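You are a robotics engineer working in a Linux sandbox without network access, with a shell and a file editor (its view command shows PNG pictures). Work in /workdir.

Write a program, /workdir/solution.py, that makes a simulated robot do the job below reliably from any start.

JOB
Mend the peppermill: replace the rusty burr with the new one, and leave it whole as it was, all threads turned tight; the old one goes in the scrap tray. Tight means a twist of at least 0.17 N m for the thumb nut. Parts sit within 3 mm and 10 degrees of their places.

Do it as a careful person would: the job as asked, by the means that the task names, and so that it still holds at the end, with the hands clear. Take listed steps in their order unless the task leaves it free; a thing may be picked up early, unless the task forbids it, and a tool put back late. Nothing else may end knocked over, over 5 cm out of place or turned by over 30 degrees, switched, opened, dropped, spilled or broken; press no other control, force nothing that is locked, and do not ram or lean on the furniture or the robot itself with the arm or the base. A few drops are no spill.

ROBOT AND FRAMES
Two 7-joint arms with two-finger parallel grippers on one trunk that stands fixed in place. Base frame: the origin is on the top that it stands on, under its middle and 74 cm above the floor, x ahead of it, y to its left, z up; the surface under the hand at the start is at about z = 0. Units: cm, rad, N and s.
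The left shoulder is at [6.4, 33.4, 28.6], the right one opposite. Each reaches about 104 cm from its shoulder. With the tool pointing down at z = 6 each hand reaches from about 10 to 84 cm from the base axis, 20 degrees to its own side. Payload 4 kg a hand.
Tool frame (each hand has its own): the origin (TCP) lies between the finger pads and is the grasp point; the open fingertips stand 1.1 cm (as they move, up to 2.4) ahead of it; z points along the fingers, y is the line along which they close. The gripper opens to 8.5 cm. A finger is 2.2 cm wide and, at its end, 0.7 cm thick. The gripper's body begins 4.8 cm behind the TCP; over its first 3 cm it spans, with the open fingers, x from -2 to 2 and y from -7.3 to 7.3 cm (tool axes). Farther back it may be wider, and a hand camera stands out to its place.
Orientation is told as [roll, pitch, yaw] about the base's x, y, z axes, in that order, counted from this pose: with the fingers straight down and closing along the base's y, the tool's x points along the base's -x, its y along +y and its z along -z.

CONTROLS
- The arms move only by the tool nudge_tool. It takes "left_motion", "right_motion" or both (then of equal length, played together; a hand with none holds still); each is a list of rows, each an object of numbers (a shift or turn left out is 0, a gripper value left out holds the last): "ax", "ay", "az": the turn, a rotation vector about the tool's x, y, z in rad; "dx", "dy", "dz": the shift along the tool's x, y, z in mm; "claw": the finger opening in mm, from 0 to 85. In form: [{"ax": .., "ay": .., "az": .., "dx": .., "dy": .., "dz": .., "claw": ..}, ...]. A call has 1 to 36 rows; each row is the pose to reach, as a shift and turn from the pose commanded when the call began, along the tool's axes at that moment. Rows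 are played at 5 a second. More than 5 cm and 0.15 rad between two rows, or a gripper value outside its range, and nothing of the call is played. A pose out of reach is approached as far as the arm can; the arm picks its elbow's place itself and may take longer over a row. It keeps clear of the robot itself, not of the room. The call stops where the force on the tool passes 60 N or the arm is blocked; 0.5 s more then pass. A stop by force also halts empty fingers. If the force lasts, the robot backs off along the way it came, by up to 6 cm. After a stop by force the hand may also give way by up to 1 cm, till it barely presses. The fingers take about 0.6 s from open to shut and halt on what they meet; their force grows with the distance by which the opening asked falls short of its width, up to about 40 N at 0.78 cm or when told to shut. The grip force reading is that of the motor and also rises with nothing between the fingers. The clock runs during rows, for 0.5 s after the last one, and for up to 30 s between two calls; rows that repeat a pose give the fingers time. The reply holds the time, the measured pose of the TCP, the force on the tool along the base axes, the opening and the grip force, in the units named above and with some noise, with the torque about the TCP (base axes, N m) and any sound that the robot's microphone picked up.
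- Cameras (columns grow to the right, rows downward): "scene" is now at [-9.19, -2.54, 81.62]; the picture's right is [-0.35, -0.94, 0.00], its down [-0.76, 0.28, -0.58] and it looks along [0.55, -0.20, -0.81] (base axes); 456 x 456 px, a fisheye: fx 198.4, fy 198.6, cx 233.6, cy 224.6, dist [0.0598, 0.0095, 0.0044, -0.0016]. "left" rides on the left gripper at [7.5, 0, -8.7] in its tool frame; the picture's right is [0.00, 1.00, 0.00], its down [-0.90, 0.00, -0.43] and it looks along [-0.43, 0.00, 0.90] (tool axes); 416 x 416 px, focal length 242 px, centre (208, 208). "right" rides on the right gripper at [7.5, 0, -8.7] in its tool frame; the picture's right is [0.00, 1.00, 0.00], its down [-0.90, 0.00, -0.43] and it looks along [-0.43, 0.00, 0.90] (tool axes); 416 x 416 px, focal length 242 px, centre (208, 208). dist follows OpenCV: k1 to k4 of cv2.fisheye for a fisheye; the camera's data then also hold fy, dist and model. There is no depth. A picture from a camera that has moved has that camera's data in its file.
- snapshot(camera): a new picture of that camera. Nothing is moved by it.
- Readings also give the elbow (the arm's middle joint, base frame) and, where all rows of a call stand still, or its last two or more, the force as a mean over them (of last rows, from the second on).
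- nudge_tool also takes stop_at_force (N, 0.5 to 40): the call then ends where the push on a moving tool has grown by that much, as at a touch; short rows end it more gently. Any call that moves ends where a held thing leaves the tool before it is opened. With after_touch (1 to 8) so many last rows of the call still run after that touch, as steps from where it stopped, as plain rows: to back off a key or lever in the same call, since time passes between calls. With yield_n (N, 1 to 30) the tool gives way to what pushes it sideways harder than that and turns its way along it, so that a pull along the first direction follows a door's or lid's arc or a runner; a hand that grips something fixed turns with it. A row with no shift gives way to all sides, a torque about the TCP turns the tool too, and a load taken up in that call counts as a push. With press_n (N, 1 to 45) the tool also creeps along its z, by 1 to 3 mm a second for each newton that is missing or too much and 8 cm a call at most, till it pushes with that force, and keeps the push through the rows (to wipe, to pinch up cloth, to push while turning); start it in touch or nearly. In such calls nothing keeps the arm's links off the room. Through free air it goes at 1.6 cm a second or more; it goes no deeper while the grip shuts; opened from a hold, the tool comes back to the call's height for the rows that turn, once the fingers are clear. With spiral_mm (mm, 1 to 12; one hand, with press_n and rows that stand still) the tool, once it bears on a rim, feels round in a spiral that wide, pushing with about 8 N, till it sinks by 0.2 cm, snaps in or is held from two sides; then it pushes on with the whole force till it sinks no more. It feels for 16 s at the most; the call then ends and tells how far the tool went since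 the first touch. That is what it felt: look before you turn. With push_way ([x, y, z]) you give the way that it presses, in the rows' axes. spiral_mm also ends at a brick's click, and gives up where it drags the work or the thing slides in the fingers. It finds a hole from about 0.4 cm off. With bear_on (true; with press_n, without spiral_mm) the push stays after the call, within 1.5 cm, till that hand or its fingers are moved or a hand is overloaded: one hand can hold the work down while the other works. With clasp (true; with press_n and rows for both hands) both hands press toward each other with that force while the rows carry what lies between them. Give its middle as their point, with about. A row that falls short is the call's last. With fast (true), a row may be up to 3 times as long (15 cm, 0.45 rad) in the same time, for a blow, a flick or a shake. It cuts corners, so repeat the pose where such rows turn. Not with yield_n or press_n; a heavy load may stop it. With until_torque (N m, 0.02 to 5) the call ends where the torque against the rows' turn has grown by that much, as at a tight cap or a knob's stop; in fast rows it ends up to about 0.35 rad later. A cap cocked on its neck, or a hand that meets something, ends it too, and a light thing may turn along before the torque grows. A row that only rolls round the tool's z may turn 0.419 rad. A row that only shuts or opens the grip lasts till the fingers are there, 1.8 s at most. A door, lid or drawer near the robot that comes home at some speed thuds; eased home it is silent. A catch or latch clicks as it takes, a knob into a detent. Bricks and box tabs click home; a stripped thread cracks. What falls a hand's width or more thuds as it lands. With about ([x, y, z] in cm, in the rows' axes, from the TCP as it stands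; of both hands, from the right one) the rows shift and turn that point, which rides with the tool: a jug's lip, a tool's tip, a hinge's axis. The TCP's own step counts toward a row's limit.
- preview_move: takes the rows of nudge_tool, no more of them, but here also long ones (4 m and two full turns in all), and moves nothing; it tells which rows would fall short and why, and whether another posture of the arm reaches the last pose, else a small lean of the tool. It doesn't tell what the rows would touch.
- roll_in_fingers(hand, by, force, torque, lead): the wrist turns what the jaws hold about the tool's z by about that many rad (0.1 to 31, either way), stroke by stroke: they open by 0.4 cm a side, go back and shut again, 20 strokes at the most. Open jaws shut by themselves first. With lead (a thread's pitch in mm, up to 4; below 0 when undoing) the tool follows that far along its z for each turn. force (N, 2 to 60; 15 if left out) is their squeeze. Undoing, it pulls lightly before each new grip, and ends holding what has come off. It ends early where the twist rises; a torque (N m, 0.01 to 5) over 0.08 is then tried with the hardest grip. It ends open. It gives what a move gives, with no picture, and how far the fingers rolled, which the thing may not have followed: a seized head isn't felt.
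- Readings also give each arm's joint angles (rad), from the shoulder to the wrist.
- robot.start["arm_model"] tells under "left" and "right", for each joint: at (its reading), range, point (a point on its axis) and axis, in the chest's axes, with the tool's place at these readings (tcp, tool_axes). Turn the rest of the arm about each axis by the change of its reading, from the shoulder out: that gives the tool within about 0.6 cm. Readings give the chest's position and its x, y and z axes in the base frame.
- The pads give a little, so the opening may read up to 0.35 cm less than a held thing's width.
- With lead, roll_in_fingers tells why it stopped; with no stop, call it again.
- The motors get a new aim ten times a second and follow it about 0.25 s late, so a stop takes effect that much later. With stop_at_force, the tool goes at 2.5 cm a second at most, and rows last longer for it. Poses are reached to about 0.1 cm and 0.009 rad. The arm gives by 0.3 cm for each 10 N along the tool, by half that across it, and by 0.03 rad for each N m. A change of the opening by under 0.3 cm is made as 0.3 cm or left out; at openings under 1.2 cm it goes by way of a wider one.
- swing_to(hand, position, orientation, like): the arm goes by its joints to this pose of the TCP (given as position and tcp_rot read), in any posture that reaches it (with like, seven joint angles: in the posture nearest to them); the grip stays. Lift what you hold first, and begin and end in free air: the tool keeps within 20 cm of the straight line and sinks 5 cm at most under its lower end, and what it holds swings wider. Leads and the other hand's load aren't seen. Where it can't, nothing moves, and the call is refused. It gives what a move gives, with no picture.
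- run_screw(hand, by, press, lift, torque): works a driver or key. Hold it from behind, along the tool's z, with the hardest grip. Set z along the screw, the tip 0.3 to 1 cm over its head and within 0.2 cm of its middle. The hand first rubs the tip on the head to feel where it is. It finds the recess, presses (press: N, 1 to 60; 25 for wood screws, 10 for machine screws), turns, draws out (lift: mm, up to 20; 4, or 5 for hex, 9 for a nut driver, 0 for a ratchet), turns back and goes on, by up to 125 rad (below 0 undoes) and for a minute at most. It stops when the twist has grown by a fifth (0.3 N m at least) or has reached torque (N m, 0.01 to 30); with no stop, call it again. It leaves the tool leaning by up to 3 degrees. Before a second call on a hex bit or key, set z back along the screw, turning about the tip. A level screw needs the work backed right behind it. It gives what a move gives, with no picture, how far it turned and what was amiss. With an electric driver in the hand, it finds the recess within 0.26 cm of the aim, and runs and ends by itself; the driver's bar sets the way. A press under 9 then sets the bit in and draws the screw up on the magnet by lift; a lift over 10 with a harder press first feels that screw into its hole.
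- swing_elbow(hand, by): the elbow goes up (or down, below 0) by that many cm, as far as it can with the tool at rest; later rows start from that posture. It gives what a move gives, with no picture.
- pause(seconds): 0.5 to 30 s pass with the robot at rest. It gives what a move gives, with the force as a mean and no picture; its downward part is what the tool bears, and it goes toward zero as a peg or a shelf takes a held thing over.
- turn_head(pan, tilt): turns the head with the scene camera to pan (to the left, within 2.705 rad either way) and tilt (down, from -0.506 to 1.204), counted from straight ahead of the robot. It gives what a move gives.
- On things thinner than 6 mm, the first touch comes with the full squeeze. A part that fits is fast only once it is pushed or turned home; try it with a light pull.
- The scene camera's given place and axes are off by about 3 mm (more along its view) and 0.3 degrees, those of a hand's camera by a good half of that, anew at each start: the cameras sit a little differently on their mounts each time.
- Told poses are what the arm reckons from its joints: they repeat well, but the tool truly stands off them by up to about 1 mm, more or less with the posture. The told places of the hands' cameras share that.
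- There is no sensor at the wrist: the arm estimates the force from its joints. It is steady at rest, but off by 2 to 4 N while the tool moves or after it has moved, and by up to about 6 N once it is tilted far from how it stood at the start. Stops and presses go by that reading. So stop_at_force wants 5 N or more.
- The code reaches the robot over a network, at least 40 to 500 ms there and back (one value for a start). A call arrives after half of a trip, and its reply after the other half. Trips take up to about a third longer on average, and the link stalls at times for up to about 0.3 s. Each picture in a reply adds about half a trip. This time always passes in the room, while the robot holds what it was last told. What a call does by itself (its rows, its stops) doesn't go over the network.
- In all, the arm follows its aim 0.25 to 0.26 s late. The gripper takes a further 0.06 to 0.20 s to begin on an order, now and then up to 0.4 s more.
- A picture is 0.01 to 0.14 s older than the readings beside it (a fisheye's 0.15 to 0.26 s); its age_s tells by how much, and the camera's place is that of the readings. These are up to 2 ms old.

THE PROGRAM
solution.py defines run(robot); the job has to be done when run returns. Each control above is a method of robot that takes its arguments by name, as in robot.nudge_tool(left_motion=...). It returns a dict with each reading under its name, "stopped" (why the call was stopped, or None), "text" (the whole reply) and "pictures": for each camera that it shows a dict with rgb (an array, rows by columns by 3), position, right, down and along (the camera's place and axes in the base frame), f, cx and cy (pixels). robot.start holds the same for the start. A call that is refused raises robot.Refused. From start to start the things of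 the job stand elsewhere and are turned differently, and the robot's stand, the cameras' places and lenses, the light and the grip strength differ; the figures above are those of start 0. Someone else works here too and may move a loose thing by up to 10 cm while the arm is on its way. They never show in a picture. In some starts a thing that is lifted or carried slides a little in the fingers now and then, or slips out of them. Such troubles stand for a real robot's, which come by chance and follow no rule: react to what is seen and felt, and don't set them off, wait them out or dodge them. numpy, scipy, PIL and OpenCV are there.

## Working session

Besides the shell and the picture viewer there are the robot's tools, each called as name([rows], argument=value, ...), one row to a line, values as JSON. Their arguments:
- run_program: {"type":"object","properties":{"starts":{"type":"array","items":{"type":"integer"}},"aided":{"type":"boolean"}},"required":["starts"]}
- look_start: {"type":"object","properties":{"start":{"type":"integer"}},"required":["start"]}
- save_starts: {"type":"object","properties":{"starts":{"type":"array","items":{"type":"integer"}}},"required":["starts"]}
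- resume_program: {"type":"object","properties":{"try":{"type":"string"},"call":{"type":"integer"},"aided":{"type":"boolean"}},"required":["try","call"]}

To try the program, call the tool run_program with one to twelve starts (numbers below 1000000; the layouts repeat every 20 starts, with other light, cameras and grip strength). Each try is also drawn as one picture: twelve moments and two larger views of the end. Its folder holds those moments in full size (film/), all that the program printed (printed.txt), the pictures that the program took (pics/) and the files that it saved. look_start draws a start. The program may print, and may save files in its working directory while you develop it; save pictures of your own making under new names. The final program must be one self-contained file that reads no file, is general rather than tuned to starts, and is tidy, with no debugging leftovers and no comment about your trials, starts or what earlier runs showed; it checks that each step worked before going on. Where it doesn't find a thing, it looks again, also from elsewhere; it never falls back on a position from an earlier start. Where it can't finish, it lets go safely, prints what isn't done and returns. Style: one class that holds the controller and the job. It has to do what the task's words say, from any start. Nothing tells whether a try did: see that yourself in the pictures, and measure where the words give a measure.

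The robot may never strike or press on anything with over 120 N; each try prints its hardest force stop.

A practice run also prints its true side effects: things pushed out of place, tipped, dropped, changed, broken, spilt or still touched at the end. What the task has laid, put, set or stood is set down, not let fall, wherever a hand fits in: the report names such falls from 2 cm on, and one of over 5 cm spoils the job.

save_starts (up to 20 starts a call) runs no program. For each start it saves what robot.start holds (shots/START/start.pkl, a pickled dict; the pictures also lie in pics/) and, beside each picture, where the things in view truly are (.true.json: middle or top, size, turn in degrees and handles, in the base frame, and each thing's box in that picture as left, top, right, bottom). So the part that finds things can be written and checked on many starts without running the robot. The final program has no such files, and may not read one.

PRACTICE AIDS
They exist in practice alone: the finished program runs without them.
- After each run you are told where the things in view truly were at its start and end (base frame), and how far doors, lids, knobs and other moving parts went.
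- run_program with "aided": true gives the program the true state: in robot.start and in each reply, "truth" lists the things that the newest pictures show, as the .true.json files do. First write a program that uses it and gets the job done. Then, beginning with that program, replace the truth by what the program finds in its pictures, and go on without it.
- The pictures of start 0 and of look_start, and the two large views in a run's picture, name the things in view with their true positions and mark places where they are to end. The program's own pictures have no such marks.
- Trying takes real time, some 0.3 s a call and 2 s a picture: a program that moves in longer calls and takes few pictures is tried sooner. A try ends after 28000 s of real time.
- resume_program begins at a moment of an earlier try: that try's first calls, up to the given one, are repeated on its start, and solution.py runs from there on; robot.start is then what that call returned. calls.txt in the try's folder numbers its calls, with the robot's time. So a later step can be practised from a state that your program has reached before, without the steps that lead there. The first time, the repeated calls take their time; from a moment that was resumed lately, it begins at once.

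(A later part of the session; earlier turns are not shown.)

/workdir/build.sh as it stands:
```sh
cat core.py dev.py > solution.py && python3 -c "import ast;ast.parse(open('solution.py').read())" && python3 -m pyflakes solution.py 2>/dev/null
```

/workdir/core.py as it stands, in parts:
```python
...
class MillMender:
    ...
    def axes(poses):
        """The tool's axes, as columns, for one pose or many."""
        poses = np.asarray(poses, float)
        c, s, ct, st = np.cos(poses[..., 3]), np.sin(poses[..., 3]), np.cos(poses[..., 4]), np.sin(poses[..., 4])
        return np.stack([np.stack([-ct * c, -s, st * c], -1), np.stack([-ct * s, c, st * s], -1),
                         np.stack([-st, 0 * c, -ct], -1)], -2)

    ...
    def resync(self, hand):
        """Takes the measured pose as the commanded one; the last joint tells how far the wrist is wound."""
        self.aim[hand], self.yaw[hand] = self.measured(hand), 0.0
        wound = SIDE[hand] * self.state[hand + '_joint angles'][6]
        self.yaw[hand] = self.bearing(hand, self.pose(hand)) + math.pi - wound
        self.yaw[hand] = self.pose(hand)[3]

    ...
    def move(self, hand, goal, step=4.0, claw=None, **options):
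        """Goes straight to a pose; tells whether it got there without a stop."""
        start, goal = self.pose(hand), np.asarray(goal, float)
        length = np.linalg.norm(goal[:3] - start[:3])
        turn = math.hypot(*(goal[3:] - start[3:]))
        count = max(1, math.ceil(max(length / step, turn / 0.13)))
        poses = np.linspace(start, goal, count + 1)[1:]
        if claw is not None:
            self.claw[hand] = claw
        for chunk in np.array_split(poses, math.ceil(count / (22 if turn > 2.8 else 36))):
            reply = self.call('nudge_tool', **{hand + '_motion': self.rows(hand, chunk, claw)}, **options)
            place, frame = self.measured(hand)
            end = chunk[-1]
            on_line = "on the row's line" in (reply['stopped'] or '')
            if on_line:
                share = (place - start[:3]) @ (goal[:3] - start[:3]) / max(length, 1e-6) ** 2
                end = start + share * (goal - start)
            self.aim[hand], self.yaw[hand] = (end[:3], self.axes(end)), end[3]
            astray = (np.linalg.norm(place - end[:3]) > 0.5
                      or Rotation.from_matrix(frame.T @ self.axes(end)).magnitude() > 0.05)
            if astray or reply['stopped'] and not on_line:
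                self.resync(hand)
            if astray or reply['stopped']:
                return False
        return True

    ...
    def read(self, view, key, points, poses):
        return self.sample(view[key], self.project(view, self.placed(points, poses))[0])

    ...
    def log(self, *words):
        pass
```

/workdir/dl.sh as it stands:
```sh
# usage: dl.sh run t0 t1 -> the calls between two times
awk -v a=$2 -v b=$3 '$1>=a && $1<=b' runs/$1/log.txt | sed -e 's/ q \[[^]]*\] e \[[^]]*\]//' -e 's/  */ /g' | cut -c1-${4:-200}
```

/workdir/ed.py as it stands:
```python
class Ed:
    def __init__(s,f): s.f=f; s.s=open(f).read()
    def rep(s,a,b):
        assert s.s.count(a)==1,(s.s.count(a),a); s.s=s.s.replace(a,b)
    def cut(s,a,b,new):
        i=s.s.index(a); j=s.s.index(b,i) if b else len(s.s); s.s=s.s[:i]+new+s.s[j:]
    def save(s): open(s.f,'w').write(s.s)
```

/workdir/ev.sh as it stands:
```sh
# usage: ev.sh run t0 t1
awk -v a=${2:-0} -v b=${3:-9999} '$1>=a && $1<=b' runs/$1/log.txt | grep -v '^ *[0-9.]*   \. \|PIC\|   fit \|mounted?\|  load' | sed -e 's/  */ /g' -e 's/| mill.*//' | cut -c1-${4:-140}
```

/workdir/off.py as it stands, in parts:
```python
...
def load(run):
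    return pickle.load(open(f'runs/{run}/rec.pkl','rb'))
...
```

```bash
cd /workdir && sh dl.sh 040_start1005 415 443 300; grep -c . runs/040_start1005/log.txt; grep "MOUNT" runs/040_*/log.txt runs/035_*/log.txt | awk '{print $1,$(NF-2),$(NF-1),$NF}' | sed 's/runs.//;s/.log.txt://' | awk '{a[$1]=a[$1]" "$(NF-1)":"$NF} END{for(k in a)print k,a[k]}' | sort
```

```text
 415.5 . nudge r [55.19, -16.27, 25.64] [0.007, -0.001, -3.133] F [-0.9, -0.1, -0.6] w 1.88 [in hand [-0.11, -0.01, -0.0] tilt 0]
 415.5 PIC 44 over mill crank
 415.5 load crank [0. 0. 0.08] 0.45
 415.5 fit mill 0 [ 55.21 -16.07 0. -0.01] 1 0.61 0.43
 415.5 OVER mill True [in hand [-0.11, -0.01, -0.0] tilt 0] [ 55.21 -16.07 0. -0.01] err [ 0.21 -0.07 0. -0.39] tilt 0
 416.8 . nudge r [55.23, -16.16, 24.09] [0.004, -0.003, -3.141] F [-1.5, 1.2, 0.7] w 1.88 [in hand [-0.15, 0.05, -0.05] tilt 0]
 418.9 . nudge r {'stop_at_force': 5} [55.18, -16.13, 21.99] [0.004, -0.003, -3.141] F [-1.2, 2.2, -1.9] w 1.88 7 (right hand): TOUCH [in hand [-0.1, -0.02, -0.05] tilt 0]
 418.9 MOUNT crank 0.95
 437.5 . nudge r {'press_n': 6, 'spiral_mm': 4, 'push_way': [0.0, 0.0, 1.0]} [55.49, -16.09, 21.1] [0.004, -0.011, -3.138] F [-9.2, 2.4, 5.8] w 1.88 the right tool went since the first touch: [0.29, 0.05, 0.08] [in hand [-0.19, 0.02, 0.06] tilt 0]
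 438.7 . nudge r {'stop_at_force': 5} [55.34, -16.08, 21.06] [0.005, -0.011, -3.14] F [-6.8, 1.8, -0.8] w 1.88 2 (right hand): TOUCH [in hand [-0.14, 0.02, 0.02] tilt 0]
 438.7 MOUNT crank 0.02
 440.6 . nudge r [55.23, -16.12, 21.03] [0.007, -0.011, -3.14] F [-0.7, 1.5, 0.0] w 3.65 
 442.0 . nudge r [55.68, -16.19, 25.77] [-0.004, -0.002, -3.14] F [0.0, 0.1, -1.3] w 3.65 
480
035_start304  burr:0.0 barrel:0.08 cover:0.01 crank:2.06 crank:0.01 nut:-0.09
035_start307  burr:10.78 burr:9.05 burr:0.02 barrel:0.01 cover:-0.02 crank:1.05 crank:-0.01 nut:0.01
035_start309  burr:12.06 burr:0.24 barrel:0.39 barrel:-0.07 cover:3.98 cover:-0.05 crank:1.99 crank:-0.08 nut:-0.04
035_start317  burr:10.8 burr:0.0 barrel:0.02 cover:0.0 crank:2.08 crank:0.0 nut:-0.03
035_start318  burr:10.67 burr:-0.09 barrel:0.88 barrel:0.17 cover:3.83 cover:-0.36 crank:2.05 crank:-0.01 nut:-0.02
035_start427  burr:10.8 burr:-0.04 barrel:0.0 cover:0.03 crank:2.08 crank:0.02 nut:0.06
040_start1000  burr:9.79 burr:0.03 barrel:0.01 cover:-0.02 crank:-0.01 nut:-0.25
040_start1005  burr:0.01 barrel:0.01 cover:0.01 crank:0.95 crank:0.02 nut:0.2 nut:-0.12
040_start1007  burr:-0.03 barrel:0.02 cover:5.18 cover:0.02 crank:2.07 crank:0.03 nut:0.01
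040_start1008  burr:0.01 barrel:0.05 cover:4.12 cover:0.03 crank:0.0 nut:-0.03
```

```bash
cd /workdir && python3 - <<'E'
from ed import Ed
e=Ed('core.py')
e.rep("""            astray = (np.linalg.norm(place - end[:3]) > 0.5
                      or Rotation.from_matrix(frame.T @ self.axes(end)).magnitude() > 0.05)
            if astray or reply['stopped'] and not on_line:
                self.resync(hand)
""","""            drift = np.linalg.norm(place - end[:3])
            astray = drift > 0.5 or Rotation.from_matrix(frame.T @ self.axes(end)).magnitude() > 0.05
            if astray or reply['stopped'] and not on_line:
                self.resync(hand)
            elif drift > 0.2 and not options:
                self.log('   drift', np.round(place - end[:3], 2))
                self.aim[hand] = place, self.axes(end)
""")
e.save()
E
sh build.sh
```

```text
(no output)
```

run_program(starts=[504,506,509,511,512,513,514,516], aided=true)

```text
start 504: the program ran to its end; ended at 712 s after 359 calls; force stops 0; side effects: none; picture: runs/041_start504/film.png
truly, at the start (base frame, cm): new burr middle [58.7, -32.1, 1.4], turned -97.0 degrees; mill barrel middle [50.0, -21.0, 12.0], turned 0.0 degrees; domed cover middle [50.0, -21.0, 16.9], turned 0.0 degrees; mill crank middle [53.7, -21.0, 20.4], turned 0.0 degrees; thumb nut middle [50.0, -21.0, 20.8], turned 0.0 degrees; mill scrap top [79.6, -32.6, 0.4], turned 55.0 degrees; leaflet middle [29.4, 4.5, 13.3], turned -13.0 degrees; pepper mill base middle [50.0, -21.0, 10.3], turned 0.0 degrees
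truly, at the end (base frame, cm): mill barrel middle [49.9, -21.3, 12.0], turned -1.0 degrees; domed cover middle [49.9, -21.3, 16.9], turned 1.0 degrees; mill crank middle [53.6, -21.4, 20.3], turned -2.0 degrees; mill scrap top [79.6, -32.6, 0.4], turned 55.0 degrees; white pizza box left front ear middle [24.6, 47.5, 0.2], turned to -0.0 degrees (shut 90.0, open 0.0); white pizza box left side middle [36.8, 47.6, 0.2], turned to 0.0 degrees (shut 90.0, open 0.0); white pizza box front wall middle [24.8, 36.0, 0.2], turned to -0.0 degrees (shut 90.0, open 0.0); white pizza box middle [36.8, 36.0, 0.2], turned -90.0 degrees; white pizza box wall top middle [22.0, 36.0, 0.2], turned to -0.0 degrees (shut 90.0, open 0.0); white pizza box inner wall middle [19.3, 36.0, 0.2], turned to 0.0 degrees (shut 90.0, open 0.0); white pizza box left back ear middle [48.9, 47.5, 0.2], turned to 0.0 degrees (shut 90.0, open 0.0)
truly, parts that move: white pizza box right back ear turns from 90 (shut) to 0 (open) degrees: 0 at the start, 0 to 0 on the way, 0 at the end; white pizza box right side turns from 90 (shut) to 0 (open) degrees: 0 at the start, 0 to 0 on the way, 0 at the end; white pizza box right lid wing turns from 90 (shut) to 0 (open) degrees: 0 at the start, 0 to 0 on the way, 0 at the end; white pizza box back wall turns from 90 (shut) to 0 (open) degrees: -0 at the start, -0 to -0 on the way, -0 at the end; white pizza box right front ear turns from 90 (shut) to 0 (open) degrees: -0 at the start, -0 to -0 on the way, -0 at the end; white pizza box lid turns from 90 (shut) to 0 (open) degrees: 0 at the start, 0 to 0 on the way, 0 at the end; white pizza box left back ear turns from 90 (shut) to 0 (open) degrees: 0 at the start, 0 to 0 on the way, 0 at the end; white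 pizza box left lid wing turns from 90 (shut) to 0 (open) degrees: 0 at the start, 0 to 0 on the way, 0 at the end
The mill has its new burr and is tight again; the rusty burr is in the scrap tray.
real 1074 cpu 25 ['search nut', 'search new burr']

start 506: the program ran to its end; ended at 793 s after 324 calls; force stops 0; side effects: none; picture: runs/041_start506/film.png
truly, at the start (base frame, cm): new burr middle [64.8, -28.2, 1.4], turned 81.0 degrees; mill barrel middle [55.0, -16.0, 12.0], turned 0.0 degrees; domed cover middle [55.0, -16.0, 16.9], turned 0.0 degrees; mill crank middle [58.7, -16.0, 20.4], turned 0.0 degrees; mill scrap top [82.1, -26.7, 0.4], turned 26.0 degrees; leaflet middle [32.2, 9.1, 13.3], turned -7.0 degrees
truly, at the end (base frame, cm): mill barrel middle [54.9, -16.2, 12.0], turned -1.0 degrees; domed cover middle [55.0, -16.2, 16.9], turned -1.0 degrees; mill crank middle [58.7, -16.2, 20.3], turned -1.0 degrees; mill scrap top [82.1, -26.7, 0.4], turned 26.0 degrees; white pizza box left front ear middle [29.6, 52.5, 0.2], turned to -0.0 degrees (shut 90.0, open 0.0); white pizza box front wall middle [29.8, 41.0, 0.2], turned to -0.0 degrees (shut 90.0, open 0.0); white pizza box wall top middle [27.0, 41.0, 0.2], turned to -0.0 degrees (shut 90.0, open 0.0); white pizza box inner wall middle [24.3, 41.0, 0.2], turned to 0.0 degrees (shut 90.0, open 0.0); white pizza box left side middle [41.8, 52.6, 0.2], turned to 0.0 degrees (shut 90.0, open 0.0); white pizza box middle [41.8, 41.0, 0.2], turned -90.0 degrees; white pizza box right front ear middle [29.6, 29.4, 0.2], turned to -0.0 degrees (shut 90.0, open 0.0)
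truly, parts that move: white pizza box right side turns from 90 (shut) to 0 (open) degrees: 0 at the start, 0 to 0 on the way, 0 at the end; white pizza box right back ear turns from 90 (shut) to 0 (open) degrees: 0 at the start, 0 to 0 on the way, 0 at the end; white pizza box right front ear turns from 90 (shut) to 0 (open) degrees: -0 at the start, -0 to -0 on the way, -0 at the end; white pizza box back wall turns from 90 (shut) to 0 (open) degrees: -0 at the start, -0 to -0 on the way, -0 at the end; white pizza box right lid wing turns from 90 (shut) to 0 (open) degrees: 0 at the start, 0 to 0 on the way, 0 at the end; white pizza box lid turns from 90 (shut) to 0 (open) degrees: 0 at the start, 0 to 0 on the way, 0 at the end; white pizza box left back ear turns from 90 (shut) to 0 (open) degrees: 0 at the start, 0 to 0 on the way, 0 at the end; white pizza box front wall turns from 90 (shut) to 0 (open) degrees: -0 at the start, -0 to -0 on the way, -0 at the end
The mill has its new burr and is tight again; the rusty burr is in the scrap tray.
real 1183 cpu 22 []

start 509: the program ran to its end; ended at 662 s after 317 calls; force stops 0; side effects: none; picture: runs/041_start509/film.png
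truly, at the start (base frame, cm): new burr middle [22.3, 42.7, 1.4], turned -37.0 degrees; mill barrel middle [55.0, 36.0, 12.0], turned -180.0 degrees; domed cover middle [55.0, 36.0, 16.9], turned -180.0 degrees; mill crank middle [51.3, 36.0, 20.4], turned -180.0 degrees; thumb nut middle [55.0, 36.0, 20.8], turned -180.0 degrees; mill scrap top [31.4, 37.9, 0.4], turned -178.0 degrees; leaflet middle [29.0, 10.9, 13.3], turned 0.0 degrees; white pizza box right lid wing middle [44.2, -10.4, 0.2], turned to 0.0 degrees (shut 90.0, open 0.0); white pizza box right back ear middle [56.2, -9.4, 0.2], turned to 0.0 degrees (shut 90.0, open 0.0)
truly, at the end (base frame, cm): mill barrel middle [55.1, 36.1, 12.0], turned 180.0 degrees; domed cover middle [55.1, 36.1, 16.9], turned 179.0 degrees; mill crank middle [51.4, 36.6, 20.3], turned 172.0 degrees; thumb nut middle [55.1, 36.1, 20.8], turned 125.0 degrees; rusty burr middle [31.3, 37.8, 1.8], turned 135.0 degrees; mill scrap top [31.4, 37.9, 0.4], turned -178.0 degrees; scrap tray middle [31.4, 37.9, 1.1], turned -178.0 degrees
truly, parts that move: white pizza box right lid wing turns from 90 (shut) to 0 (open) degrees: 0 at the start, 0 to 0 on the way, 0 at the end; white pizza box right back ear turns from 90 (shut) to 0 (open) degrees: 0 at the start, 0 to 0 on the way, 0 at the end; white pizza box lid turns from 90 (shut) to 0 (open) degrees: 0 at the start, 0 to 0 on the way, 0 at the end; white pizza box back wall turns from 90 (shut) to 0 (open) degrees: -0 at the start, -0 to -0 on the way, -0 at the end; white pizza box lid flap turns from 90 (shut) to 0 (open) degrees: 0 at the start, 0 to 0 on the way, 0 at the end; white pizza box left lid wing turns from 90 (shut) to 0 (open) degrees: 0 at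 the start, 0 to 0 on the way, 0 at the end; white pizza box right side turns from 90 (shut) to 0 (open) degrees: 0 at the start, 0 to 0 on the way, 0 at the end; white pizza box left back ear turns from 90 (shut) to 0 (open) degrees: 0 at the start, 0 to 0 on the way, 0 at the end
The mill has its new burr and is tight again; the rusty burr is in the scrap tray.
real 975 cpu 23 []

start 511: the program ran to its end; ended at 740 s after 340 calls; force stops 0; side effects: none; picture: runs/041_start511/film.png
truly, at the start (base frame, cm): new burr middle [44.9, 38.6, 1.4], turned -56.0 degrees; mill barrel middle [55.0, 36.0, 12.0], turned 180.0 degrees; domed cover middle [55.0, 36.0, 16.9], turned 180.0 degrees; mill crank middle [51.3, 36.0, 20.4], turned 180.0 degrees; thumb nut middle [55.0, 36.0, 20.8], turned -180.0 degrees; mill scrap top [27.8, 43.9, 0.4], turned 147.0 degrees; leaflet middle [29.0, 10.9, 13.3], turned 0.0 degrees; scrap tray middle [27.8, 43.9, 1.1], turned 147.0 degrees
truly, at the end (base frame, cm): mill barrel middle [55.2, 35.7, 12.0], turned -6.0 degrees; domed cover middle [55.1, 35.7, 16.9], turned 179.0 degrees; mill crank middle [51.5, 35.7, 20.3], turned 179.0 degrees; thumb nut middle [55.2, 35.7, 20.8], turned -158.0 degrees; rusty burr middle [27.4, 44.0, 1.8], turned 135.0 degrees; mill scrap top [27.8, 43.9, 0.4], turned 147.0 degrees; scrap tray middle [27.8, 43.9, 1.1], turned 147.0 degrees
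truly, parts that move: white pizza box right lid wing turns from 90 (shut) to 0 (open) degrees: 0 at the start, 0 to 0 on the way, 0 at the end; white pizza box lid turns from 90 (shut) to 0 (open) degrees: 0 at the start, 0 to 0 on the way, 0 at the end; white pizza box lid flap turns from 90 (shut) to 0 (open) degrees: 0 at the start, 0 to 0 on the way, 0 at the end; white pizza box right back ear turns from 90 (shut) to 0 (open) degrees: 0 at the start, 0 to 0 on the way, 0 at the end; white pizza box back wall turns from 90 (shut) to 0 (open) degrees: -0 at the start, -0 to -0 on the way, -0 at the end; white pizza box left lid wing turns from 90 (shut) to 0 (open) degrees: 0 at the start, 0 to 0 on the way, 0 at the end; white pizza box left back ear turns from 90 (shut) to 0 (open) degrees: 0 at the start, 0 to 0 on the way, 0 at the end; white pizza box left side turns from 90 (shut) to 0 (open) degrees: 0 at the start, 0 to 0 on the way, 0 at the end
The mill has its new burr and is tight again; the rusty burr is in the scrap tray.
real 1120 cpu 24 ['search barrel']

start 512: the program ran to its end; ended at 603 s after 324 calls; force stops 0; side effects: none; picture: runs/041_start512/film.png
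truly, at the start (base frame, cm): new burr middle [37.9, 39.7, 1.4], turned 50.0 degrees; mill barrel middle [55.0, 36.0, 12.0], turned -180.0 degrees; domed cover middle [55.0, 36.0, 16.9], turned -180.0 degrees; mill crank middle [51.3, 36.0, 20.4], turned -180.0 degrees; thumb nut middle [55.0, 36.0, 20.8], turned -180.0 degrees; mill scrap top [34.5, 30.2, 0.4], turned 174.0 degrees; leaflet middle [29.0, 10.9, 13.3], turned 0.0 degrees; white pizza box right lid wing middle [44.2, -10.4, 0.2], turned to 0.0 degrees (shut 90.0, open 0.0); white pizza box right back ear middle [56.2, -9.4, 0.2], turned to 0.0 degrees (shut 90.0, open 0.0); pepper mill base middle [55.0, 36.0, 10.3], turned -180.0 degrees; white pizza box lid middle [44.6, -21.0, 0.2], turned to 0.0 degrees (shut 90.0, open 0.0)
truly, at the end (base frame, cm): mill barrel middle [55.2, 36.0, 12.0], turned 180.0 degrees; domed cover middle [55.1, 36.1, 16.9], turned -179.0 degrees; mill crank middle [51.4, 36.1, 20.3], turned 179.0 degrees; thumb nut middle [55.1, 36.0, 20.8], turned 146.0 degrees; rusty burr middle [34.3, 29.8, 1.8], turned -90.0 degrees; mill scrap top [34.5, 30.2, 0.4], turned 174.0 degrees; scrap tray middle [34.5, 30.2, 1.1], turned 174.0 degrees
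truly, parts that move: white pizza box right lid wing turns from 90 (shut) to 0 (open) degrees: 0 at the start, 0 to 0 on the way, 0 at the end; white pizza box right back ear turns from 90 (shut) to 0 (open) degrees: 0 at the start, 0 to 0 on the way, 0 at the end; white pizza box lid turns from 90 (shut) to 0 (open) degrees: 0 at the start, 0 to 0 on the way, 0 at the end; white pizza box back wall turns from 90 (shut) to 0 (open) degrees: -0 at the start, -0 to -0 on the way, -0 at the end; white pizza box lid flap turns from 90 (shut) to 0 (open) degrees: 0 at the start, 0 to 0 on the way, 0 at the end; white pizza box left lid wing turns from 90 (shut) to 0 (open) degrees: 0 at the start, 0 to 0 on the way, 0 at the end; white pizza box right side turns from 90 (shut) to 0 (open) degrees: 0 at the start, 0 to 0 on the way, 0 at the end; white pizza box left back ear turns from 90 (shut) to 0 (open) degrees: 0 at the start, 0 to 0 on the way, 0 at the end
The mill has its new burr and is tight again; the rusty burr is in the scrap tray.
real 824 cpu 22 []

start 513: the program ran to its end; ended at 666 s after 319 calls; force stops 0; side effects: none; picture: runs/041_start513/film.png
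truly, at the start (base frame, cm): new burr middle [40.7, 38.0, 1.4], turned 81.0 degrees; mill barrel middle [55.0, 36.0, 12.0], turned 180.0 degrees; domed cover middle [55.0, 36.0, 16.9], turned 180.0 degrees; mill crank middle [51.3, 36.0, 20.4], turned 180.0 degrees; thumb nut middle [55.0, 36.0, 20.8], turned -180.0 degrees; mill scrap top [33.6, 52.3, 0.4], turned 108.0 degrees; leaflet middle [29.0, 10.9, 13.3], turned 0.0 degrees; white pizza box right lid wing middle [44.2, -10.4, 0.2], turned to 0.0 degrees (shut 90.0, open 0.0); white pizza box right back ear middle [56.1, -9.5, 0.2], turned to 0.0 degrees (shut 90.0, open 0.0); pepper mill base middle [55.0, 36.0, 10.3], turned 180.0 degrees; meat pide middle [19.5, -7.5, 2.1], turned 2.0 degrees; white pizza box right side middle [68.2, -9.4, 0.2], turned to 0.0 degrees (shut 90.0, open 0.0); white pizza box lid middle [44.5, -21.0, 0.2], turned to 0.0 degrees (shut 90.0, open 0.0)
truly, at the end (base frame, cm): mill barrel middle [55.1, 36.1, 12.0], turned -177.0 degrees; domed cover middle [55.1, 36.1, 16.9], turned 179.0 degrees; mill crank middle [51.4, 36.1, 20.3], turned 178.0 degrees; thumb nut middle [55.0, 36.1, 20.8], turned -155.0 degrees; rusty burr middle [33.6, 52.2, 1.8], turned 135.0 degrees; mill scrap top [33.7, 52.3, 0.4], turned 108.0 degrees; scrap tray middle [33.7, 52.3, 1.1], turned 108.0 degrees
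truly, parts that move: white pizza box right lid wing turns from 90 (shut) to 0 (open) degrees: 0 at the start, 0 to 0 on the way, 0 at the end; white pizza box right back ear turns from 90 (shut) to 0 (open) degrees: 0 at the start, 0 to 0 on the way, 0 at the end; white pizza box right side turns from 90 (shut) to 0 (open) degrees: 0 at the start, 0 to 0 on the way, 0 at the end; white pizza box lid turns from 90 (shut) to 0 (open) degrees: 0 at the start, 0 to 0 on the way, 0 at the end; white pizza box back wall turns from 90 (shut) to 0 (open) degrees: -0 at the start, -0 to -0 on the way, -0 at the end; white pizza box lid flap turns from 90 (shut) to 0 (open) degrees: 0 at the start, 0 to 0 on the way, 0 at the end; white pizza box left lid wing turns from 90 (shut) to 0 (open) degrees: 0 at the start, 0 to 0 on the way, 0 at the end; white pizza box left back ear turns from 90 (shut) to 0 (open) degrees: 0 at the start, 0 to 0 on the way, 0 at the end
The mill has its new burr and is tight again; the rusty burr is in the scrap tray.
real 901 cpu 22 []

start 514: the program ran to its end; ended at 694 s after 330 calls; force stops 0; side effects: none; picture: runs/041_start514/film.png
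truly, at the start (base frame, cm): new burr middle [43.5, 47.1, 1.4], turned 11.0 degrees; mill barrel middle [55.0, 36.0, 12.0], turned -180.0 degrees; domed cover middle [55.0, 36.0, 16.9], turned -180.0 degrees; mill crank middle [51.3, 36.0, 20.4], turned -180.0 degrees; thumb nut middle [55.0, 36.0, 20.8], turned -180.0 degrees; mill scrap top [35.1, 35.6, 0.4], turned 143.0 degrees; leaflet middle [29.0, 10.9, 13.3], turned 0.0 degrees; white pizza box right lid wing middle [44.2, -10.4, 0.2], turned to 0.0 degrees (shut 90.0, open 0.0); meat pide middle [19.5, -7.5, 2.1], turned 2.0 degrees
truly, at the end (base frame, cm): mill barrel middle [55.0, 35.9, 12.0], turned 21.0 degrees; domed cover middle [55.1, 35.9, 16.9], turned 179.0 degrees; mill crank middle [51.3, 35.9, 20.3], turned 179.0 degrees; thumb nut middle [55.0, 35.9, 20.8], turned -157.0 degrees; rusty burr middle [34.8, 35.5, 1.8], turned -158.0 degrees; mill scrap top [35.1, 35.6, 0.4], turned 143.0 degrees; scrap tray middle [35.1, 35.6, 1.1], turned 143.0 degrees
truly, parts that move: white pizza box right lid wing turns from 90 (shut) to 0 (open) degrees: 0 at the start, 0 to 0 on the way, 0 at the end; white pizza box lid turns from 90 (shut) to 0 (open) degrees: 0 at the start, 0 to 0 on the way, 0 at the end; white pizza box right back ear turns from 90 (shut) to 0 (open) degrees: 0 at the start, 0 to 0 on the way, 0 at the end; white pizza box lid flap turns from 90 (shut) to 0 (open) degrees: 0 at the start, 0 to 0 on the way, 0 at the end; white pizza box back wall turns from 90 (shut) to 0 (open) degrees: -0 at the start, -0 to -0 on the way, -0 at the end; white pizza box left lid wing turns from 90 (shut) to 0 (open) degrees: 0 at the start, 0 to 0 on the way, 0 at the end; white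 pizza box left back ear turns from 90 (shut) to 0 (open) degrees: 0 at the start, 0 to 0 on the way, 0 at the end; white pizza box left side turns from 90 (shut) to 0 (open) degrees: 0 at the start, 0 to 0 on the way, 0 at the end
The mill has its new burr and is tight again; the rusty burr is in the scrap tray.
real 1024 cpu 23 ['search barrel']

start 516: the program ran to its end; ended at 663 s after 325 calls; force stops 0; side effects: none; picture: runs/041_start516/film.png
truly, at the start (base frame, cm): new burr middle [59.6, -16.3, 1.4], turned -178.0 degrees; mill barrel middle [50.0, -21.0, 12.0], turned 0.0 degrees; domed cover middle [50.0, -21.0, 16.9], turned 0.0 degrees; mill crank middle [53.7, -21.0, 20.4], turned 0.0 degrees; thumb nut middle [50.0, -21.0, 20.8], turned 0.0 degrees; mill scrap top [73.6, -19.3, 0.4], turned -8.0 degrees; leaflet middle [29.7, 4.6, 13.3], turned -12.0 degrees; pepper mill base middle [50.0, -21.0, 10.3], turned 0.0 degrees; leaflet middle [76.0, 4.1, 13.3], turned 180.0 degrees
truly, at the end (base frame, cm): mill barrel middle [50.0, -21.0, 12.0], turned 0.0 degrees; domed cover middle [50.0, -21.1, 16.9], turned -2.0 degrees; mill crank middle [53.7, -21.1, 20.3], turned -1.0 degrees; mill scrap top [73.7, -19.3, 0.4], turned -8.0 degrees; white pizza box left front ear middle [24.6, 47.6, 0.2], turned to -0.0 degrees (shut 90.0, open 0.0); white pizza box left side middle [36.8, 47.6, 0.2], turned to 0.0 degrees (shut 90.0, open 0.0); white pizza box front wall middle [24.8, 36.0, 0.2], turned to -0.0 degrees (shut 90.0, open 0.0); white pizza box middle [36.8, 36.0, 0.2], turned -90.0 degrees; white pizza box wall top middle [22.0, 36.0, 0.2], turned to -0.0 degrees (shut 90.0, open 0.0); white pizza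 box inner wall middle [19.3, 36.0, 0.2], turned to 0.0 degrees (shut 90.0, open 0.0); white pizza box left back ear middle [48.9, 47.5, 0.2], turned to 0.0 degrees (shut 90.0, open 0.0)
truly, parts that move: white pizza box right back ear turns from 90 (shut) to 0 (open) degrees: 0 at the start, 0 to 0 on the way, 0 at the end; white pizza box right side turns from 90 (shut) to 0 (open) degrees: 0 at the start, 0 to 0 on the way, 0 at the end; white pizza box right lid wing turns from 90 (shut) to 0 (open) degrees: 0 at the start, 0 to 0 on the way, 0 at the end; white pizza box back wall turns from 90 (shut) to 0 (open) degrees: -0 at the start, -0 to -0 on the way, -0 at the end; white pizza box lid turns from 90 (shut) to 0 (open) degrees: 0 at the start, 0 to 0 on the way, 0 at the end; white pizza box left back ear turns from 90 (shut) to 0 (open) degrees: 0 at the start, 0 to 0 on the way, 0 at the end; white pizza box left lid wing turns from 90 (shut) to 0 (open) degrees: 0 at the start, 0 to 0 on the way, 0 at the end; white pizza box left side turns from 90 (shut) to 0 (open) degrees: 0 at the start, 0 to 0 on the way, 0 at the end
The mill has its new burr and is tight again; the rusty burr is in the scrap tray.
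real 1075 cpu 22 []
```

```bash
cd /workdir && python3 final.py; for r in runs/041_*; do echo "== $r $(grep -c drift $r/log.txt) drifts"; grep -h "DRAGGED\|SHIFTED\|LOST\|SEARCH\|INSPECTED" $r/log.txt | sed 's/  */ /g' | cut -c1-150; grep -h MOUNT $r/log.txt | awk '{printf "%s:%s ", $(NF-1), $NF}'; echo; done; sh ev.sh 041_start509 420 700 150 | grep -v preview
```

```text
1355 lines
== runs/041_start504 9 drifts
 203.8 LOST nut
 203.8 SEARCH nut
 229.5 INSPECTED nut 0 true [45.7, -39.0, 1.1] 0
 229.5 SEARCHED nut [ 45.35 -39.04 0. -0.03] err [-0.35 -0.04 0. 0. ] tilt 0
 344.1 SEARCH new burr
 353.2 SEARCHED new burr [ 64.33 -32.44 0. 0. ] err [-0.37 -0.14 0. 0. ] tilt 0
 583.0 DRAGGED [50.0, -21.0, 10.3] 0.0 -> [49.9, -21.2, 10.3] 0.0
burr:10.83 burr:0.01 barrel:0.41 barrel:0.37 barrel:0.31 barrel:0.26 cover:-0.04 crank:-0.02 nut:-0.02 
== runs/041_start506 4 drifts
 663.0 DRAGGED [55.0, -16.0, 10.3] 0.0 -> [55.0, -16.2, 10.3] 0.0
burr:-0.02 barrel:0.05 cover:2.98 cover:0.0 crank:0.02 nut:0.23 nut:-0.11 
== runs/041_start509 5 drifts
burr:10.9 burr:0.03 barrel:-0.02 cover:-0.01 crank:-0.62 nut:-0.04 
== runs/041_start511 7 drifts
 407.9 LOST barrel
 411.0 SEARCH barrel
 421.3 SEARCHED barrel [63.78 55.26 0. 0. ] err [ 0.08 -0.24 0. -0. ] tilt 0
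 496.5 DRAGGED [55.0, 36.0, 10.3] 180.0 -> [55.2, 35.8, 10.3] 180.0
burr:11.79 burr:0.01 barrel:0.05 cover:0.72 cover:-0.01 crank:2.04 crank:-0.02 nut:-0.04 
== runs/041_start512 2 drifts
burr:9.68 burr:-0.01 barrel:0.0 cover:0.04 crank:0.01 nut:-0.07 nut:-0.12 
== runs/041_start513 4 drifts
burr:10.75 burr:0.02 barrel:0.04 cover:0.01 crank:0.02 nut:-0.07 
== runs/041_start514 9 drifts
 387.1 SEARCH barrel
 397.1 SEARCHED barrel [59.89 53.47 0. 0. ] err [-0.01 -0.13 0. 0. ] tilt 0
burr:0.03 barrel:0.0 cover:-0.01 crank:1.95 crank:0.0 nut:-0.05 
== runs/041_start516 5 drifts
burr:11.44 burr:-0.01 barrel:0.04 cover:1.14 cover:0.01 crank:0.02 nut:0.22 nut:-0.05 
 421.4 MOUNT cover -0.01
 425.8 SPOT cover True [55. 36.09 15.4 3.14] err [0. 0.09 0. 0. ] tilt 0 
 425.8 TRANSFER crank mill
 430.4 SPOT crank True [46.13 50.38 0. 3.14] err [ 0.01 0.08 0. -0.13] tilt 0 
 444.0 OVER mill True [in hand [-0.04, 0.18, -0.68] tilt 4] [55.02 36.11 0. 3.13] err [ 0.02 0.11 0. -0.46] tilt 0
 448.0 MOUNT crank -0.62
 452.8 SPOT crank True [55. 36.11 18.5 3.16] err [-0.08 0.11 0. 0.81] tilt 5 
 452.8 TRANSFER nut mill
 459.1 SPOT nut True [54.47 49.15 0. 3.03] err [ 0.07 0.15 0. -0. ] tilt 0 
 471.0 OVER mill True [in hand [-0.08, 0.07, -0.06] tilt 1] [55. 36.08 0. 3.12] err [ 0. 0.08 0. -1.29] tilt 0
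 474.6 MOUNT nut -0.04
 654.3 SPOT nut True [55.14 36.27 19.7 3.04] err [0.04 0.17 0. 0. ] tilt 0 
 654.3 SPOT crank True [55.14 36.13 18.5 3.01] err [0.06 0.05 0. 0.53] tilt 0 
 659.8 drift [ 0.03 -0.2 0.11]
```

```bash
cd /workdir && sh dl.sh 041_start509 468 490 200; sh dl.sh 041_start509 590 660 330; tail -22 runs/041_start509/calls.txt | tr '\n' ';'
```

```text
 469.7 . nudge l [54.7, 42.64, 25.8] [0.0, -0.005, -2.019] F [-0.4, -0.6, -2.2] w 2.48 [in hand [-0.07, -0.01, 0.0] tilt 1]
 471.0 . nudge l [54.93, 36.08, 25.84] [0.002, -0.007, -1.96] F [-1.3, 1.3, -1.7] w 2.48 [in hand [-0.08, 0.07, -0.06] tilt 1]
 471.0 PIC 48 over mill nut
 471.0 load nut [0. 0. 0.] 0.51
 471.0 fit mill 0 [55. 36.08 0. 3.12] 1 0.48 0.47
 471.0 OVER mill True [in hand [-0.08, 0.07, -0.06] tilt 1] [55. 36.08 0. 3.12] err [ 0. 0.08 0. -1.29] tilt 0
 472.7 . nudge l [55.0, 36.05, 24.34] [0.002, -0.007, -1.96] F [-0.3, -0.5, -1.0] w 2.48 [in hand [-0.07, -0.01, -0.06] tilt 1]
 474.6 . nudge l {'stop_at_force': 5} [54.99, 36.12, 23.06] [0.002, -0.007, -1.96] F [-1.6, -1.2, -0.6] w 2.45 5 (left hand): TOUCH [in hand [-0.14, 0.03, -0.04] tilt 0]
 474.6 MOUNT nut -0.04
 478.6 . nudge l [54.95, 36.16, 23.0] [0.002, 0.004, 2.325] F [-2.0, -0.2, -1.0] w 2.48 [in hand [0.09, 0.04, -0.1] tilt 0]
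 480.1 . nudge l {'stop_at_force': 7} [54.95, 36.16, 23.0] [0.001, 0.003, 2.327] F [-2.6, -0.6, -2.5] w 2.48 4 (left hand): TOUCH [in hand [0.09, 0.05, -0.1] tilt 0]
 481.1 . nudge l [54.95, 36.16, 23.0] [0.001, 0.003, 2.327] F [-2.6, -0.8, -1.4] w 2.48 [in hand [0.09, 0.05, -0.1] tilt 0]
 482.2 . nudge l [54.95, 36.16, 22.99] [0.001, 0.003, 2.327] F [-2.4, -0.9, -1.2] w 3.55 [in hand [0.09, 0.05, -0.11] tilt 0]
 483.6 . nudge l [55.02, 36.15, 23.07] [0.002, 0.002, 2.419] F [-1.8, -1.0, -1.7] w 3.55 [in hand [0.03, 0.1, -0.03] tilt 0]
 484.7 . nudge l [55.01, 36.15, 23.08] [0.002, 0.002, 2.419] F [-1.9, -1.4, -1.5] w 2.48 [in hand [0.04, 0.09, -0.02] tilt 0]
 485.9 . nudge l [55.01, 36.15, 23.08] [0.002, 0.002, 2.419] F [-1.5, -1.0, -1.7] w 3.55 [in hand [0.04, 0.09, -0.02] tilt 0]
 488.1 . nudge l [55.02, 36.16, 23.1] [0.002, -0.003, -2.293] F [-2.5, 1.0, -0.5] w 3.55 [in hand [-0.17, 0.06, 0.0] tilt 0]
 489.4 . nudge l [55.03, 36.18, 23.09] [0.0, -0.003, -2.295] F [-3.2, 1.4, -0.4] w 2.48 [in hand [-0.19, 0.07, -0.01] tilt 0]
 591.6 . nudge l [55.12, 36.41, 22.37] [0.0, -0.004, -0.672] F [-1.0, 0.0, -0.7] w 3.6 [in hand [-0.14, -0.34, -0.23] tilt 0]
 593.0 . nudge l [54.99, 36.24, 22.41] [-0.007, 0.0, -0.672] F [-3.4, -3.5, -0.7] w 2.4 [in hand [-0.14, -0.11, -0.19] tilt 0]
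 601.2 . nudge l {'press_n': 4} [55.0, 36.14, 22.22] [-0.005, 0.005, 0.813] F [-6.4, -4.6, 3.7] w 2.45 [in hand [-0.1, -0.11, -0.28] tilt 0]
 602.8 . nudge l [55.0, 36.13, 22.21] [-0.005, 0.005, 0.813] F [-1.7, -0.1, -2.1] w 3.6 [in hand [-0.11, -0.1, -0.29] tilt 0]
 606.9 . nudge l [55.15, 36.4, 22.24] [0.0, 0.002, -1.875] F [-2.0, 0.9, -1.8] w 3.6 [in hand [-0.35, 0.02, -0.26] tilt 0]
 633.4 . roll_ l {'by': 10.0, 'force': 20.0, 'lead': 1.0, 'torque': 0.33} [55.08, 36.18, 22.15] [0.0, 0.004, 2.34] F [-2.7, 0.5, -1.6] w 3.73 the twist at the wrist rose to the torque asked for fingers rolled: 3.002 strokes: 4 [in hand [0.01, 0.02, -0.35] tilt 0]
 650.1 . roll_ l {'by': 1.0, 'force': 20.0, 'lead': 1.0, 'torque': 0.33} [55.08, 36.14, 22.14] [-0.002, 0.002, 1.805] F [-1.9, -1.2, -2.9] w 3.65 the twist at the wrist rose to the torque asked for fingers rolled: 0.855 strokes: 2 [in hand [-0.01, -0.03, -0.36] tilt 0]
 651.3 . nudge l [55.09, 36.15, 22.14] [-0.002, 0.002, 1.805] F [-2.0, -1.3, -2.8] w 4.25 
 652.8 . nudge l [55.06, 36.12, 25.96] [-0.002, 0.002, 1.805] F [-2.3, -0.5, -1.2] w 4.25 
 654.3 . nudge l [55.07, 36.11, 29.02] [0.0, 0.0, 1.805] F [-0.2, 0.5, -0.9] w 8.53 
 654.3 PIC 49 spot nut
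 654.3 fit mill 0 [55.14 36.27 0. 3.04] 1 0.48 0.39
 654.3 mounted? nut [19.7 0.47 75.28 61.24]
 654.3 SPOT nut True [55.14 36.27 19.7 3.04] err [0.04 0.17 0. 0. ] tilt 0 | mill [55.14 36.27 0. 3.04] err [ 0.04 0.17 0. -4.91] tilt 0
 654.3 PIC 50 spot crank
 654.3 fit mill 0 [55.14 36.13 0. 3. ] 1 0.51 0.44
 654.3 mounted? crank [18.5 0.44 76.02 45.15]
 654.3 SPOT crank True [55.14 36.13 18.5 3.01] err [0.06 0.05 0. 0.53] tilt 0 | mill [55.14 36.13 0. 3. ] err [ 0.04 0.03 0. -7.19] tilt 0
 656.4 . nudge l [55.06, 36.11, 29.01] [0.0, 0.0, 1.805] F [-0.3, 0.5, -0.9] w 8.53 
 656.4 preview 
 659.8 . nudge l [30.03, 47.8, 40.11] [0.0, 0.002, 1.576] F [-2.1, 0.2, -1.5] w 8.53 
 659.8 drift [ 0.03 -0.2 0.11]
296 568.1 s nudge_tool;297 569.9 s nudge_tool;298 575.1 s nudge_tool;299 576.5 s nudge_tool;300 584.7 s nudge_tool;301 586.3 s nudge_tool;302 591.6 s nudge_tool;303 593.0 s nudge_tool;304 601.2 s nudge_tool;305 602.8 s nudge_tool;306 606.9 s nudge_tool;307 633.4 s roll_in_fingers;308 650.1 s roll_in_fingers;309 651.3 s nudge_tool;310 652.8 s nudge_tool;311 654.3 s nudge_tool;312 654.5 s snapshot;313 655.1 s snapshot;314 656.4 s nudge_tool;315 656.7 s preview_move;316 659.8 s nudge_tool;317 661.5 s nudge_tool;
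```

```bash
cd /workdir && cat > y1.py <<'E'
import pickle,glob,math,re,sys
for d in sorted(glob.glob('runs/0[2-9][0-9]_start*')):
    if int(d[5:8])<int(sys.argv[1]): continue
    try: R=pickle.load(open(d+'/rec.pkl','rb')); L=open(d+'/log.txt').read()
    except Exception: continue
    if 'fingers rolled' not in L: continue
    def g(r,n):
        t=[t for t in r['truth'] if t['name']==n]; return t[0] if t else None
    seq=[(r['t'],r['tag'],g(r,'mill crank'),g(r,'pepper mill base')) for r in R]
    y0=[s[2]['yaw'] for s in seq if s[2]][0]
    a=[s for s in seq if s[1].startswith('over mill nut') and s[2]]
    e=[s for s in seq if s[2]][-1]
    b=[s for s in seq if s[3]]
    rolled=re.findall(r'fingers rolled: ([\d.-]+) strokes: (\d+)',L)
    print(d[5:], 'before nut', a and math.remainder(a[-1][2]['yaw']-y0,360), 'end', math.remainder(e[2]['yaw']-y0,360), 'base', b and (math.remainder(b[-1][3]['yaw']-y0,360), round(e[0]-b[-1][0])), rolled[-3:])
E
python3 y1.py 28
```

```text
028_start304 before nut 3.0 end 1.0 base (2.0, 0) [('3.176', '3'), ('0.017', '2')]
028_start309 before nut 15.0 end 12.0 base (13.0, 0) [('2.862', '3'), ('0.017', '2')]
028_start400 before nut 1.0 end -2.0 base (0.0, 0) [('3.595', '3'), ('0.035', '2')]
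028_start401 before nut 0.0 end -1.0 base (0.0, 0) [('2.705', '3'), ('0.035', '2')]
028_start405 before nut 0.0 end -1.0 base (0.0, 0) [('2.461', '3'), ('0.017', '2')]
028_start408 before nut 0.0 end -2.0 base (0.0, 0) [('2.862', '3'), ('0.017', '2')]
028_start412 before nut 0.0 end -2.0 base (0.0, 0) [('2.566', '3'), ('0.017', '2')]
028_start413 before nut 0.0 end -1.0 base (0.0, 0) [('3.665', '3'), ('0.017', '2')]
028_start414 before nut -0.0 end -1.0 base (0.0, 0) [('3.665', '3'), ('0.035', '2')]
028_start419 before nut 0.0 end -1.0 base (0.0, 0) [('2.461', '3'), ('0.017', '2')]
035_start304 before nut 0.0 end -1.0 base (0.0, 0) [('2.426', '3'), ('0.017', '2')]
035_start307 before nut 0.0 end 0.0 base (0.0, 0) [('2.932', '3'), ('0.017', '2')]
035_start309 before nut 0.0 end -2.0 base (-1.0, 0) [('2.862', '3'), ('0.017', '2')]
035_start317 before nut 0.0 end -1.0 base (0.0, 0) [('2.566', '3'), ('0.017', '2')]
035_start318 before nut 0.0 end -1.0 base (0.0, 0) [('3.368', '4'), ('0.017', '2')]
035_start427 before nut 0.0 end -2.0 base (0.0, 0) [('2.443', '3'), ('0.035', '2')]
040_start1000 before nut 0.0 end -2.0 base (0.0, 0) [('2.409', '3'), ('0.017', '2')]
040_start1005 before nut 0.0 end -1.0 base (0.0, 0) [('2.566', '3'), ('0.0', '2')]
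040_start1007 before nut 0.0 end -2.0 base (0.0, 0) [('2.81', '3'), ('0.017', '2')]
040_start1008 before nut 0.0 end -2.0 base (0.0, 0) [('3.089', '3'), ('0.035', '2')]
041_start504 before nut 0.0 end -2.0 base (0.0, 0) [('2.566', '3'), ('0.017', '2')]
041_start506 before nut 0.0 end -1.0 base (0.0, 0) [('4.119', '5'), ('0.017', '2')]
041_start509 before nut 0.0 end -8.0 base (-1.0, 0) [('3.002', '4'), ('0.855', '2')]
041_start511 before nut 0.0 end -1.0 base (0.0, 0) [('3.421', '4'), ('0.017', '2')]
041_start512 before nut 0.0 end -1.0 base (0.0, 0) [('2.862', '3'), ('0.017', '2')]
041_start513 before nut 0.0 end -2.0 base (-0.0, 0) [('3.665', '3'), ('0.017', '2')]
041_start514 before nut 0.0 end -1.0 base (0.0, 0) [('3.665', '3'), ('0.017', '2')]
041_start516 before nut 0.0 end -1.0 base (0.0, 0) [('4.067', '4'), ('0.017', '2')]
```

```bash
cd /workdir && cat > solution.py <<'E'
def run(robot):
    def show(tag, r=None):
        s = robot.snapshot(camera='left')
        T = s.get('truth') or []
        T = T if isinstance(T, list) else T.get('things', [])
        print(tag, [(t['name'][-6:], t['centre'], t['yaw'], t.get('tilt')) for t in T if t['name'] in ('thumb nut', 'mill crank', 'pepper mill base', 'domed cover')])
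        if r: print('    ', r['left_position'], r['left_tcp_rot'], r['left_wrist_torque'], r['stopped'], r['text'][-90:].replace('\n', ' | '))
    show('start')
    for by in (10.0, 1.0, 1.0, 1.0):
        r = robot.roll_in_fingers(hand='left', by=by, force=20.0, lead=1.0, torque=0.33)
        show('roll', r)
E
```

```text
(no output)
```

resume_program(try="041_start509", call=306, aided=true)

```text
start 509: the program ran to its end; ended at 669 s after 9 calls; force stops 0; side effects: none; picture: runs/042_start509/film.png
truly, at the start (base frame, cm): new burr middle [22.3, 42.7, 1.4], turned -37.0 degrees; mill barrel middle [55.0, 36.0, 12.0], turned -180.0 degrees; domed cover middle [55.0, 36.0, 16.9], turned -180.0 degrees; mill crank middle [51.3, 36.0, 20.4], turned -180.0 degrees; thumb nut middle [55.0, 36.0, 20.8], turned -180.0 degrees; mill scrap top [31.4, 37.9, 0.4], turned -178.0 degrees; leaflet middle [29.0, 10.9, 13.3], turned 0.0 degrees; white pizza box right lid wing middle [44.2, -10.4, 0.2], turned to 0.0 degrees (shut 90.0, open 0.0); white pizza box right back ear middle [56.2, -9.4, 0.2], turned to 0.0 degrees (shut 90.0, open 0.0)
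truly, at the end (base frame, cm): mill barrel middle [55.1, 36.1, 12.0], turned 180.0 degrees; domed cover middle [55.1, 36.1, 16.9], turned 179.0 degrees; mill crank middle [51.3, 36.3, 20.3], turned 176.0 degrees; thumb nut middle [55.1, 36.1, 20.8], turned 89.0 degrees; rusty burr middle [31.3, 37.8, 1.8], turned 135.0 degrees; mill scrap top [31.4, 37.9, 0.4], turned -178.0 degrees; pepper mill base middle [55.1, 36.1, 10.3], turned 180.0 degrees; scrap tray middle [31.4, 37.9, 1.1], turned -178.0 degrees; leaflet middle [83.5, 12.7, 13.3], turned -172.0 degrees; leaflet middle [29.0, 10.9, 13.3], turned 0.0 degrees
truly, parts that move: white pizza box right lid wing turns from 90 (shut) to 0 (open) degrees: 0 at the start, 0 to 0 on the way, 0 at the end; white pizza box right back ear turns from 90 (shut) to 0 (open) degrees: 0 at the start, 0 to 0 on the way, 0 at the end; white pizza box lid turns from 90 (shut) to 0 (open) degrees: 0 at the start, 0 to 0 on the way, 0 at the end; white pizza box back wall turns from 90 (shut) to 0 (open) degrees: -0 at the start, -0 to -0 on the way, -0 at the end; white pizza box lid flap turns from 90 (shut) to 0 (open) degrees: 0 at the start, 0 to 0 on the way, 0 at the end; white pizza box left lid wing turns from 90 (shut) to 0 (open) degrees: 0 at the start, 0 to 0 on the way, 0 at the end; white pizza box right side turns from 90 (shut) to 0 (open) degrees: 0 at the start, 0 to 0 on the way, 0 at the end; white pizza box left back ear turns from 90 (shut) to 0 (open) degrees: 0 at the start, 0 to 0 on the way, 0 at the end
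start [(' cover', [55.1, 36.1, 16.9], 180.0, 0), (' crank', [51.3, 36.1, 20.3], 179.0, 2), ('mb nut', [55.1, 36.1, 20.8], -23.0, 0), ('l base', [55.1, 36.1, 10.3], -180.0, 0)]
roll [(' cover', [55.1, 36.1, 16.9], 179.0, 0), (' crank', [51.3, 36.3, 20.3], 177.0, 0), ('mb nut', [55.1, 36.1, 20.8], 139.0, 0), ('l base', [55.1, 36.1, 10.3], 180.0, 0)]
     [55.09, 36.13, 22.08] [-0.002, -0.004, 1.85] [0.21, -0.25, -0.31] the twist at the wrist rose to the torque asked for gers rolled: 3.491 | strokes: 4 | stopped: the twist at the wrist rose to the torque asked for
roll [(' cover', [55.1, 36.1, 16.9], 179.0, 0), (' crank', [51.3, 36.3, 20.3], 177.0, 0), ('mb nut', [55.1, 36.1, 20.8], 138.0, 0), ('l base', [55.1, 36.1, 10.3], 180.0, 0)]
     [55.08, 36.12, 22.05] [-0.001, -0.004, 1.784] [0.01, -0.18, -0.2] the twist at the wrist rose to the torque asked for gers rolled: 0.035 | strokes: 2 | stopped: the twist at the wrist rose to the torque asked for
roll [(' cover', [55.1, 36.1, 16.9], 179.0, 0), (' crank', [51.3, 36.3, 20.3], 176.0, 0), ('mb nut', [55.1, 36.1, 20.8], 116.0, 0), ('l base', [55.1, 36.1, 10.3], 180.0, 0)]
     [55.07, 36.17, 22.09] [0.0, -0.002, 0.778] [0.04, -0.28, -0.18] None .0, 0.0], [0.0, 0.0, 1.0]] | head pan, tilt: [0.593, 0.744] | fingers rolled: 0.995 | strokes: 1
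roll [(' cover', [55.1, 36.1, 16.9], 179.0, 0), (' crank', [51.3, 36.3, 20.3], 176.0, 0), ('mb nut', [55.1, 36.1, 20.8], 89.0, 0), ('l base', [55.1, 36.1, 10.3], 180.0, 0)]
     [55.02, 36.19, 22.08] [-0.003, -0.003, 0.356] [-0.07, -0.45, -0.26] the twist at the wrist rose to the torque asked for gers rolled: 0.279 | strokes: 2 | stopped: the twist at the wrist rose to the torque asked for
```

```bash
cd /workdir && grep -l "torque" *.py | tr '\n' ' '; grep -l "wrist_torque\|torque" runs/*/printed.txt | head; cat > solution.py <<'E'
import numpy as np
def run(robot):
    def truth():
        s = robot.snapshot(camera='left')
        T = s.get('truth') or []
        T = T if isinstance(T, list) else T.get('things', [])
        d = {t['name']: t for t in T}
        return [(d[n]['yaw'], d[n]['centre'][2]) if n in d else None for n in ('thumb nut', 'mill crank', 'pepper mill base')]
    def go(tag, rows, **o):
        r = robot.nudge_tool(left_motion=rows, **o)
        print(tag, round(r['left_tcp_rot'][2], 3), 'T', r['left_wrist_torque'], 'F', r['left_ft_force'], 'w', r['left_gripper_width'], truth(), r['stopped'] or '', [l for l in r['text'].split('\n') if 'sound' in l or 'heard' in l])
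        return r
    go('open', [{}] * 3)
    go('shut', [{'claw': 0}])
    go('turn', [{'az': 0.4 * i} for i in range(1, 7)] + [{'az': 2.4}] * 3)
    go('open', [{'claw': 36}])
    go('back', [{'az': -0.4 * i} for i in range(1, 7)] + [{'az': -2.4}] * 3)
    go('shut', [{'claw': 0}])
    for i in range(22):
        r = go('step', [{'az': 0.05}, {'az': 0.1}] + [{'az': 0.1}] * 3)
        if abs(r['left_wrist_torque'][2]) > 0.9:
            break
    go('open', [{'claw': 36}] * 4)
    go('still', [{}] * 4)
    for i in range(3):
        go('free', [{'az': 0.05}, {'az': 0.1}] + [{'az': 0.1}] * 3)
    for i in range(3):
        go('free back', [{'az': -0.05}, {'az': -0.1}] + [{'az': -0.1}] * 3)
E
```

```text
core.py core_v1.py core_v2.py final_v1.py lib.py lk.py solution.py runs/002_start0/printed.txt
runs/010_start0/printed.txt
runs/017_start1/printed.txt
runs/018_start0/printed.txt
runs/042_start509/printed.txt
```

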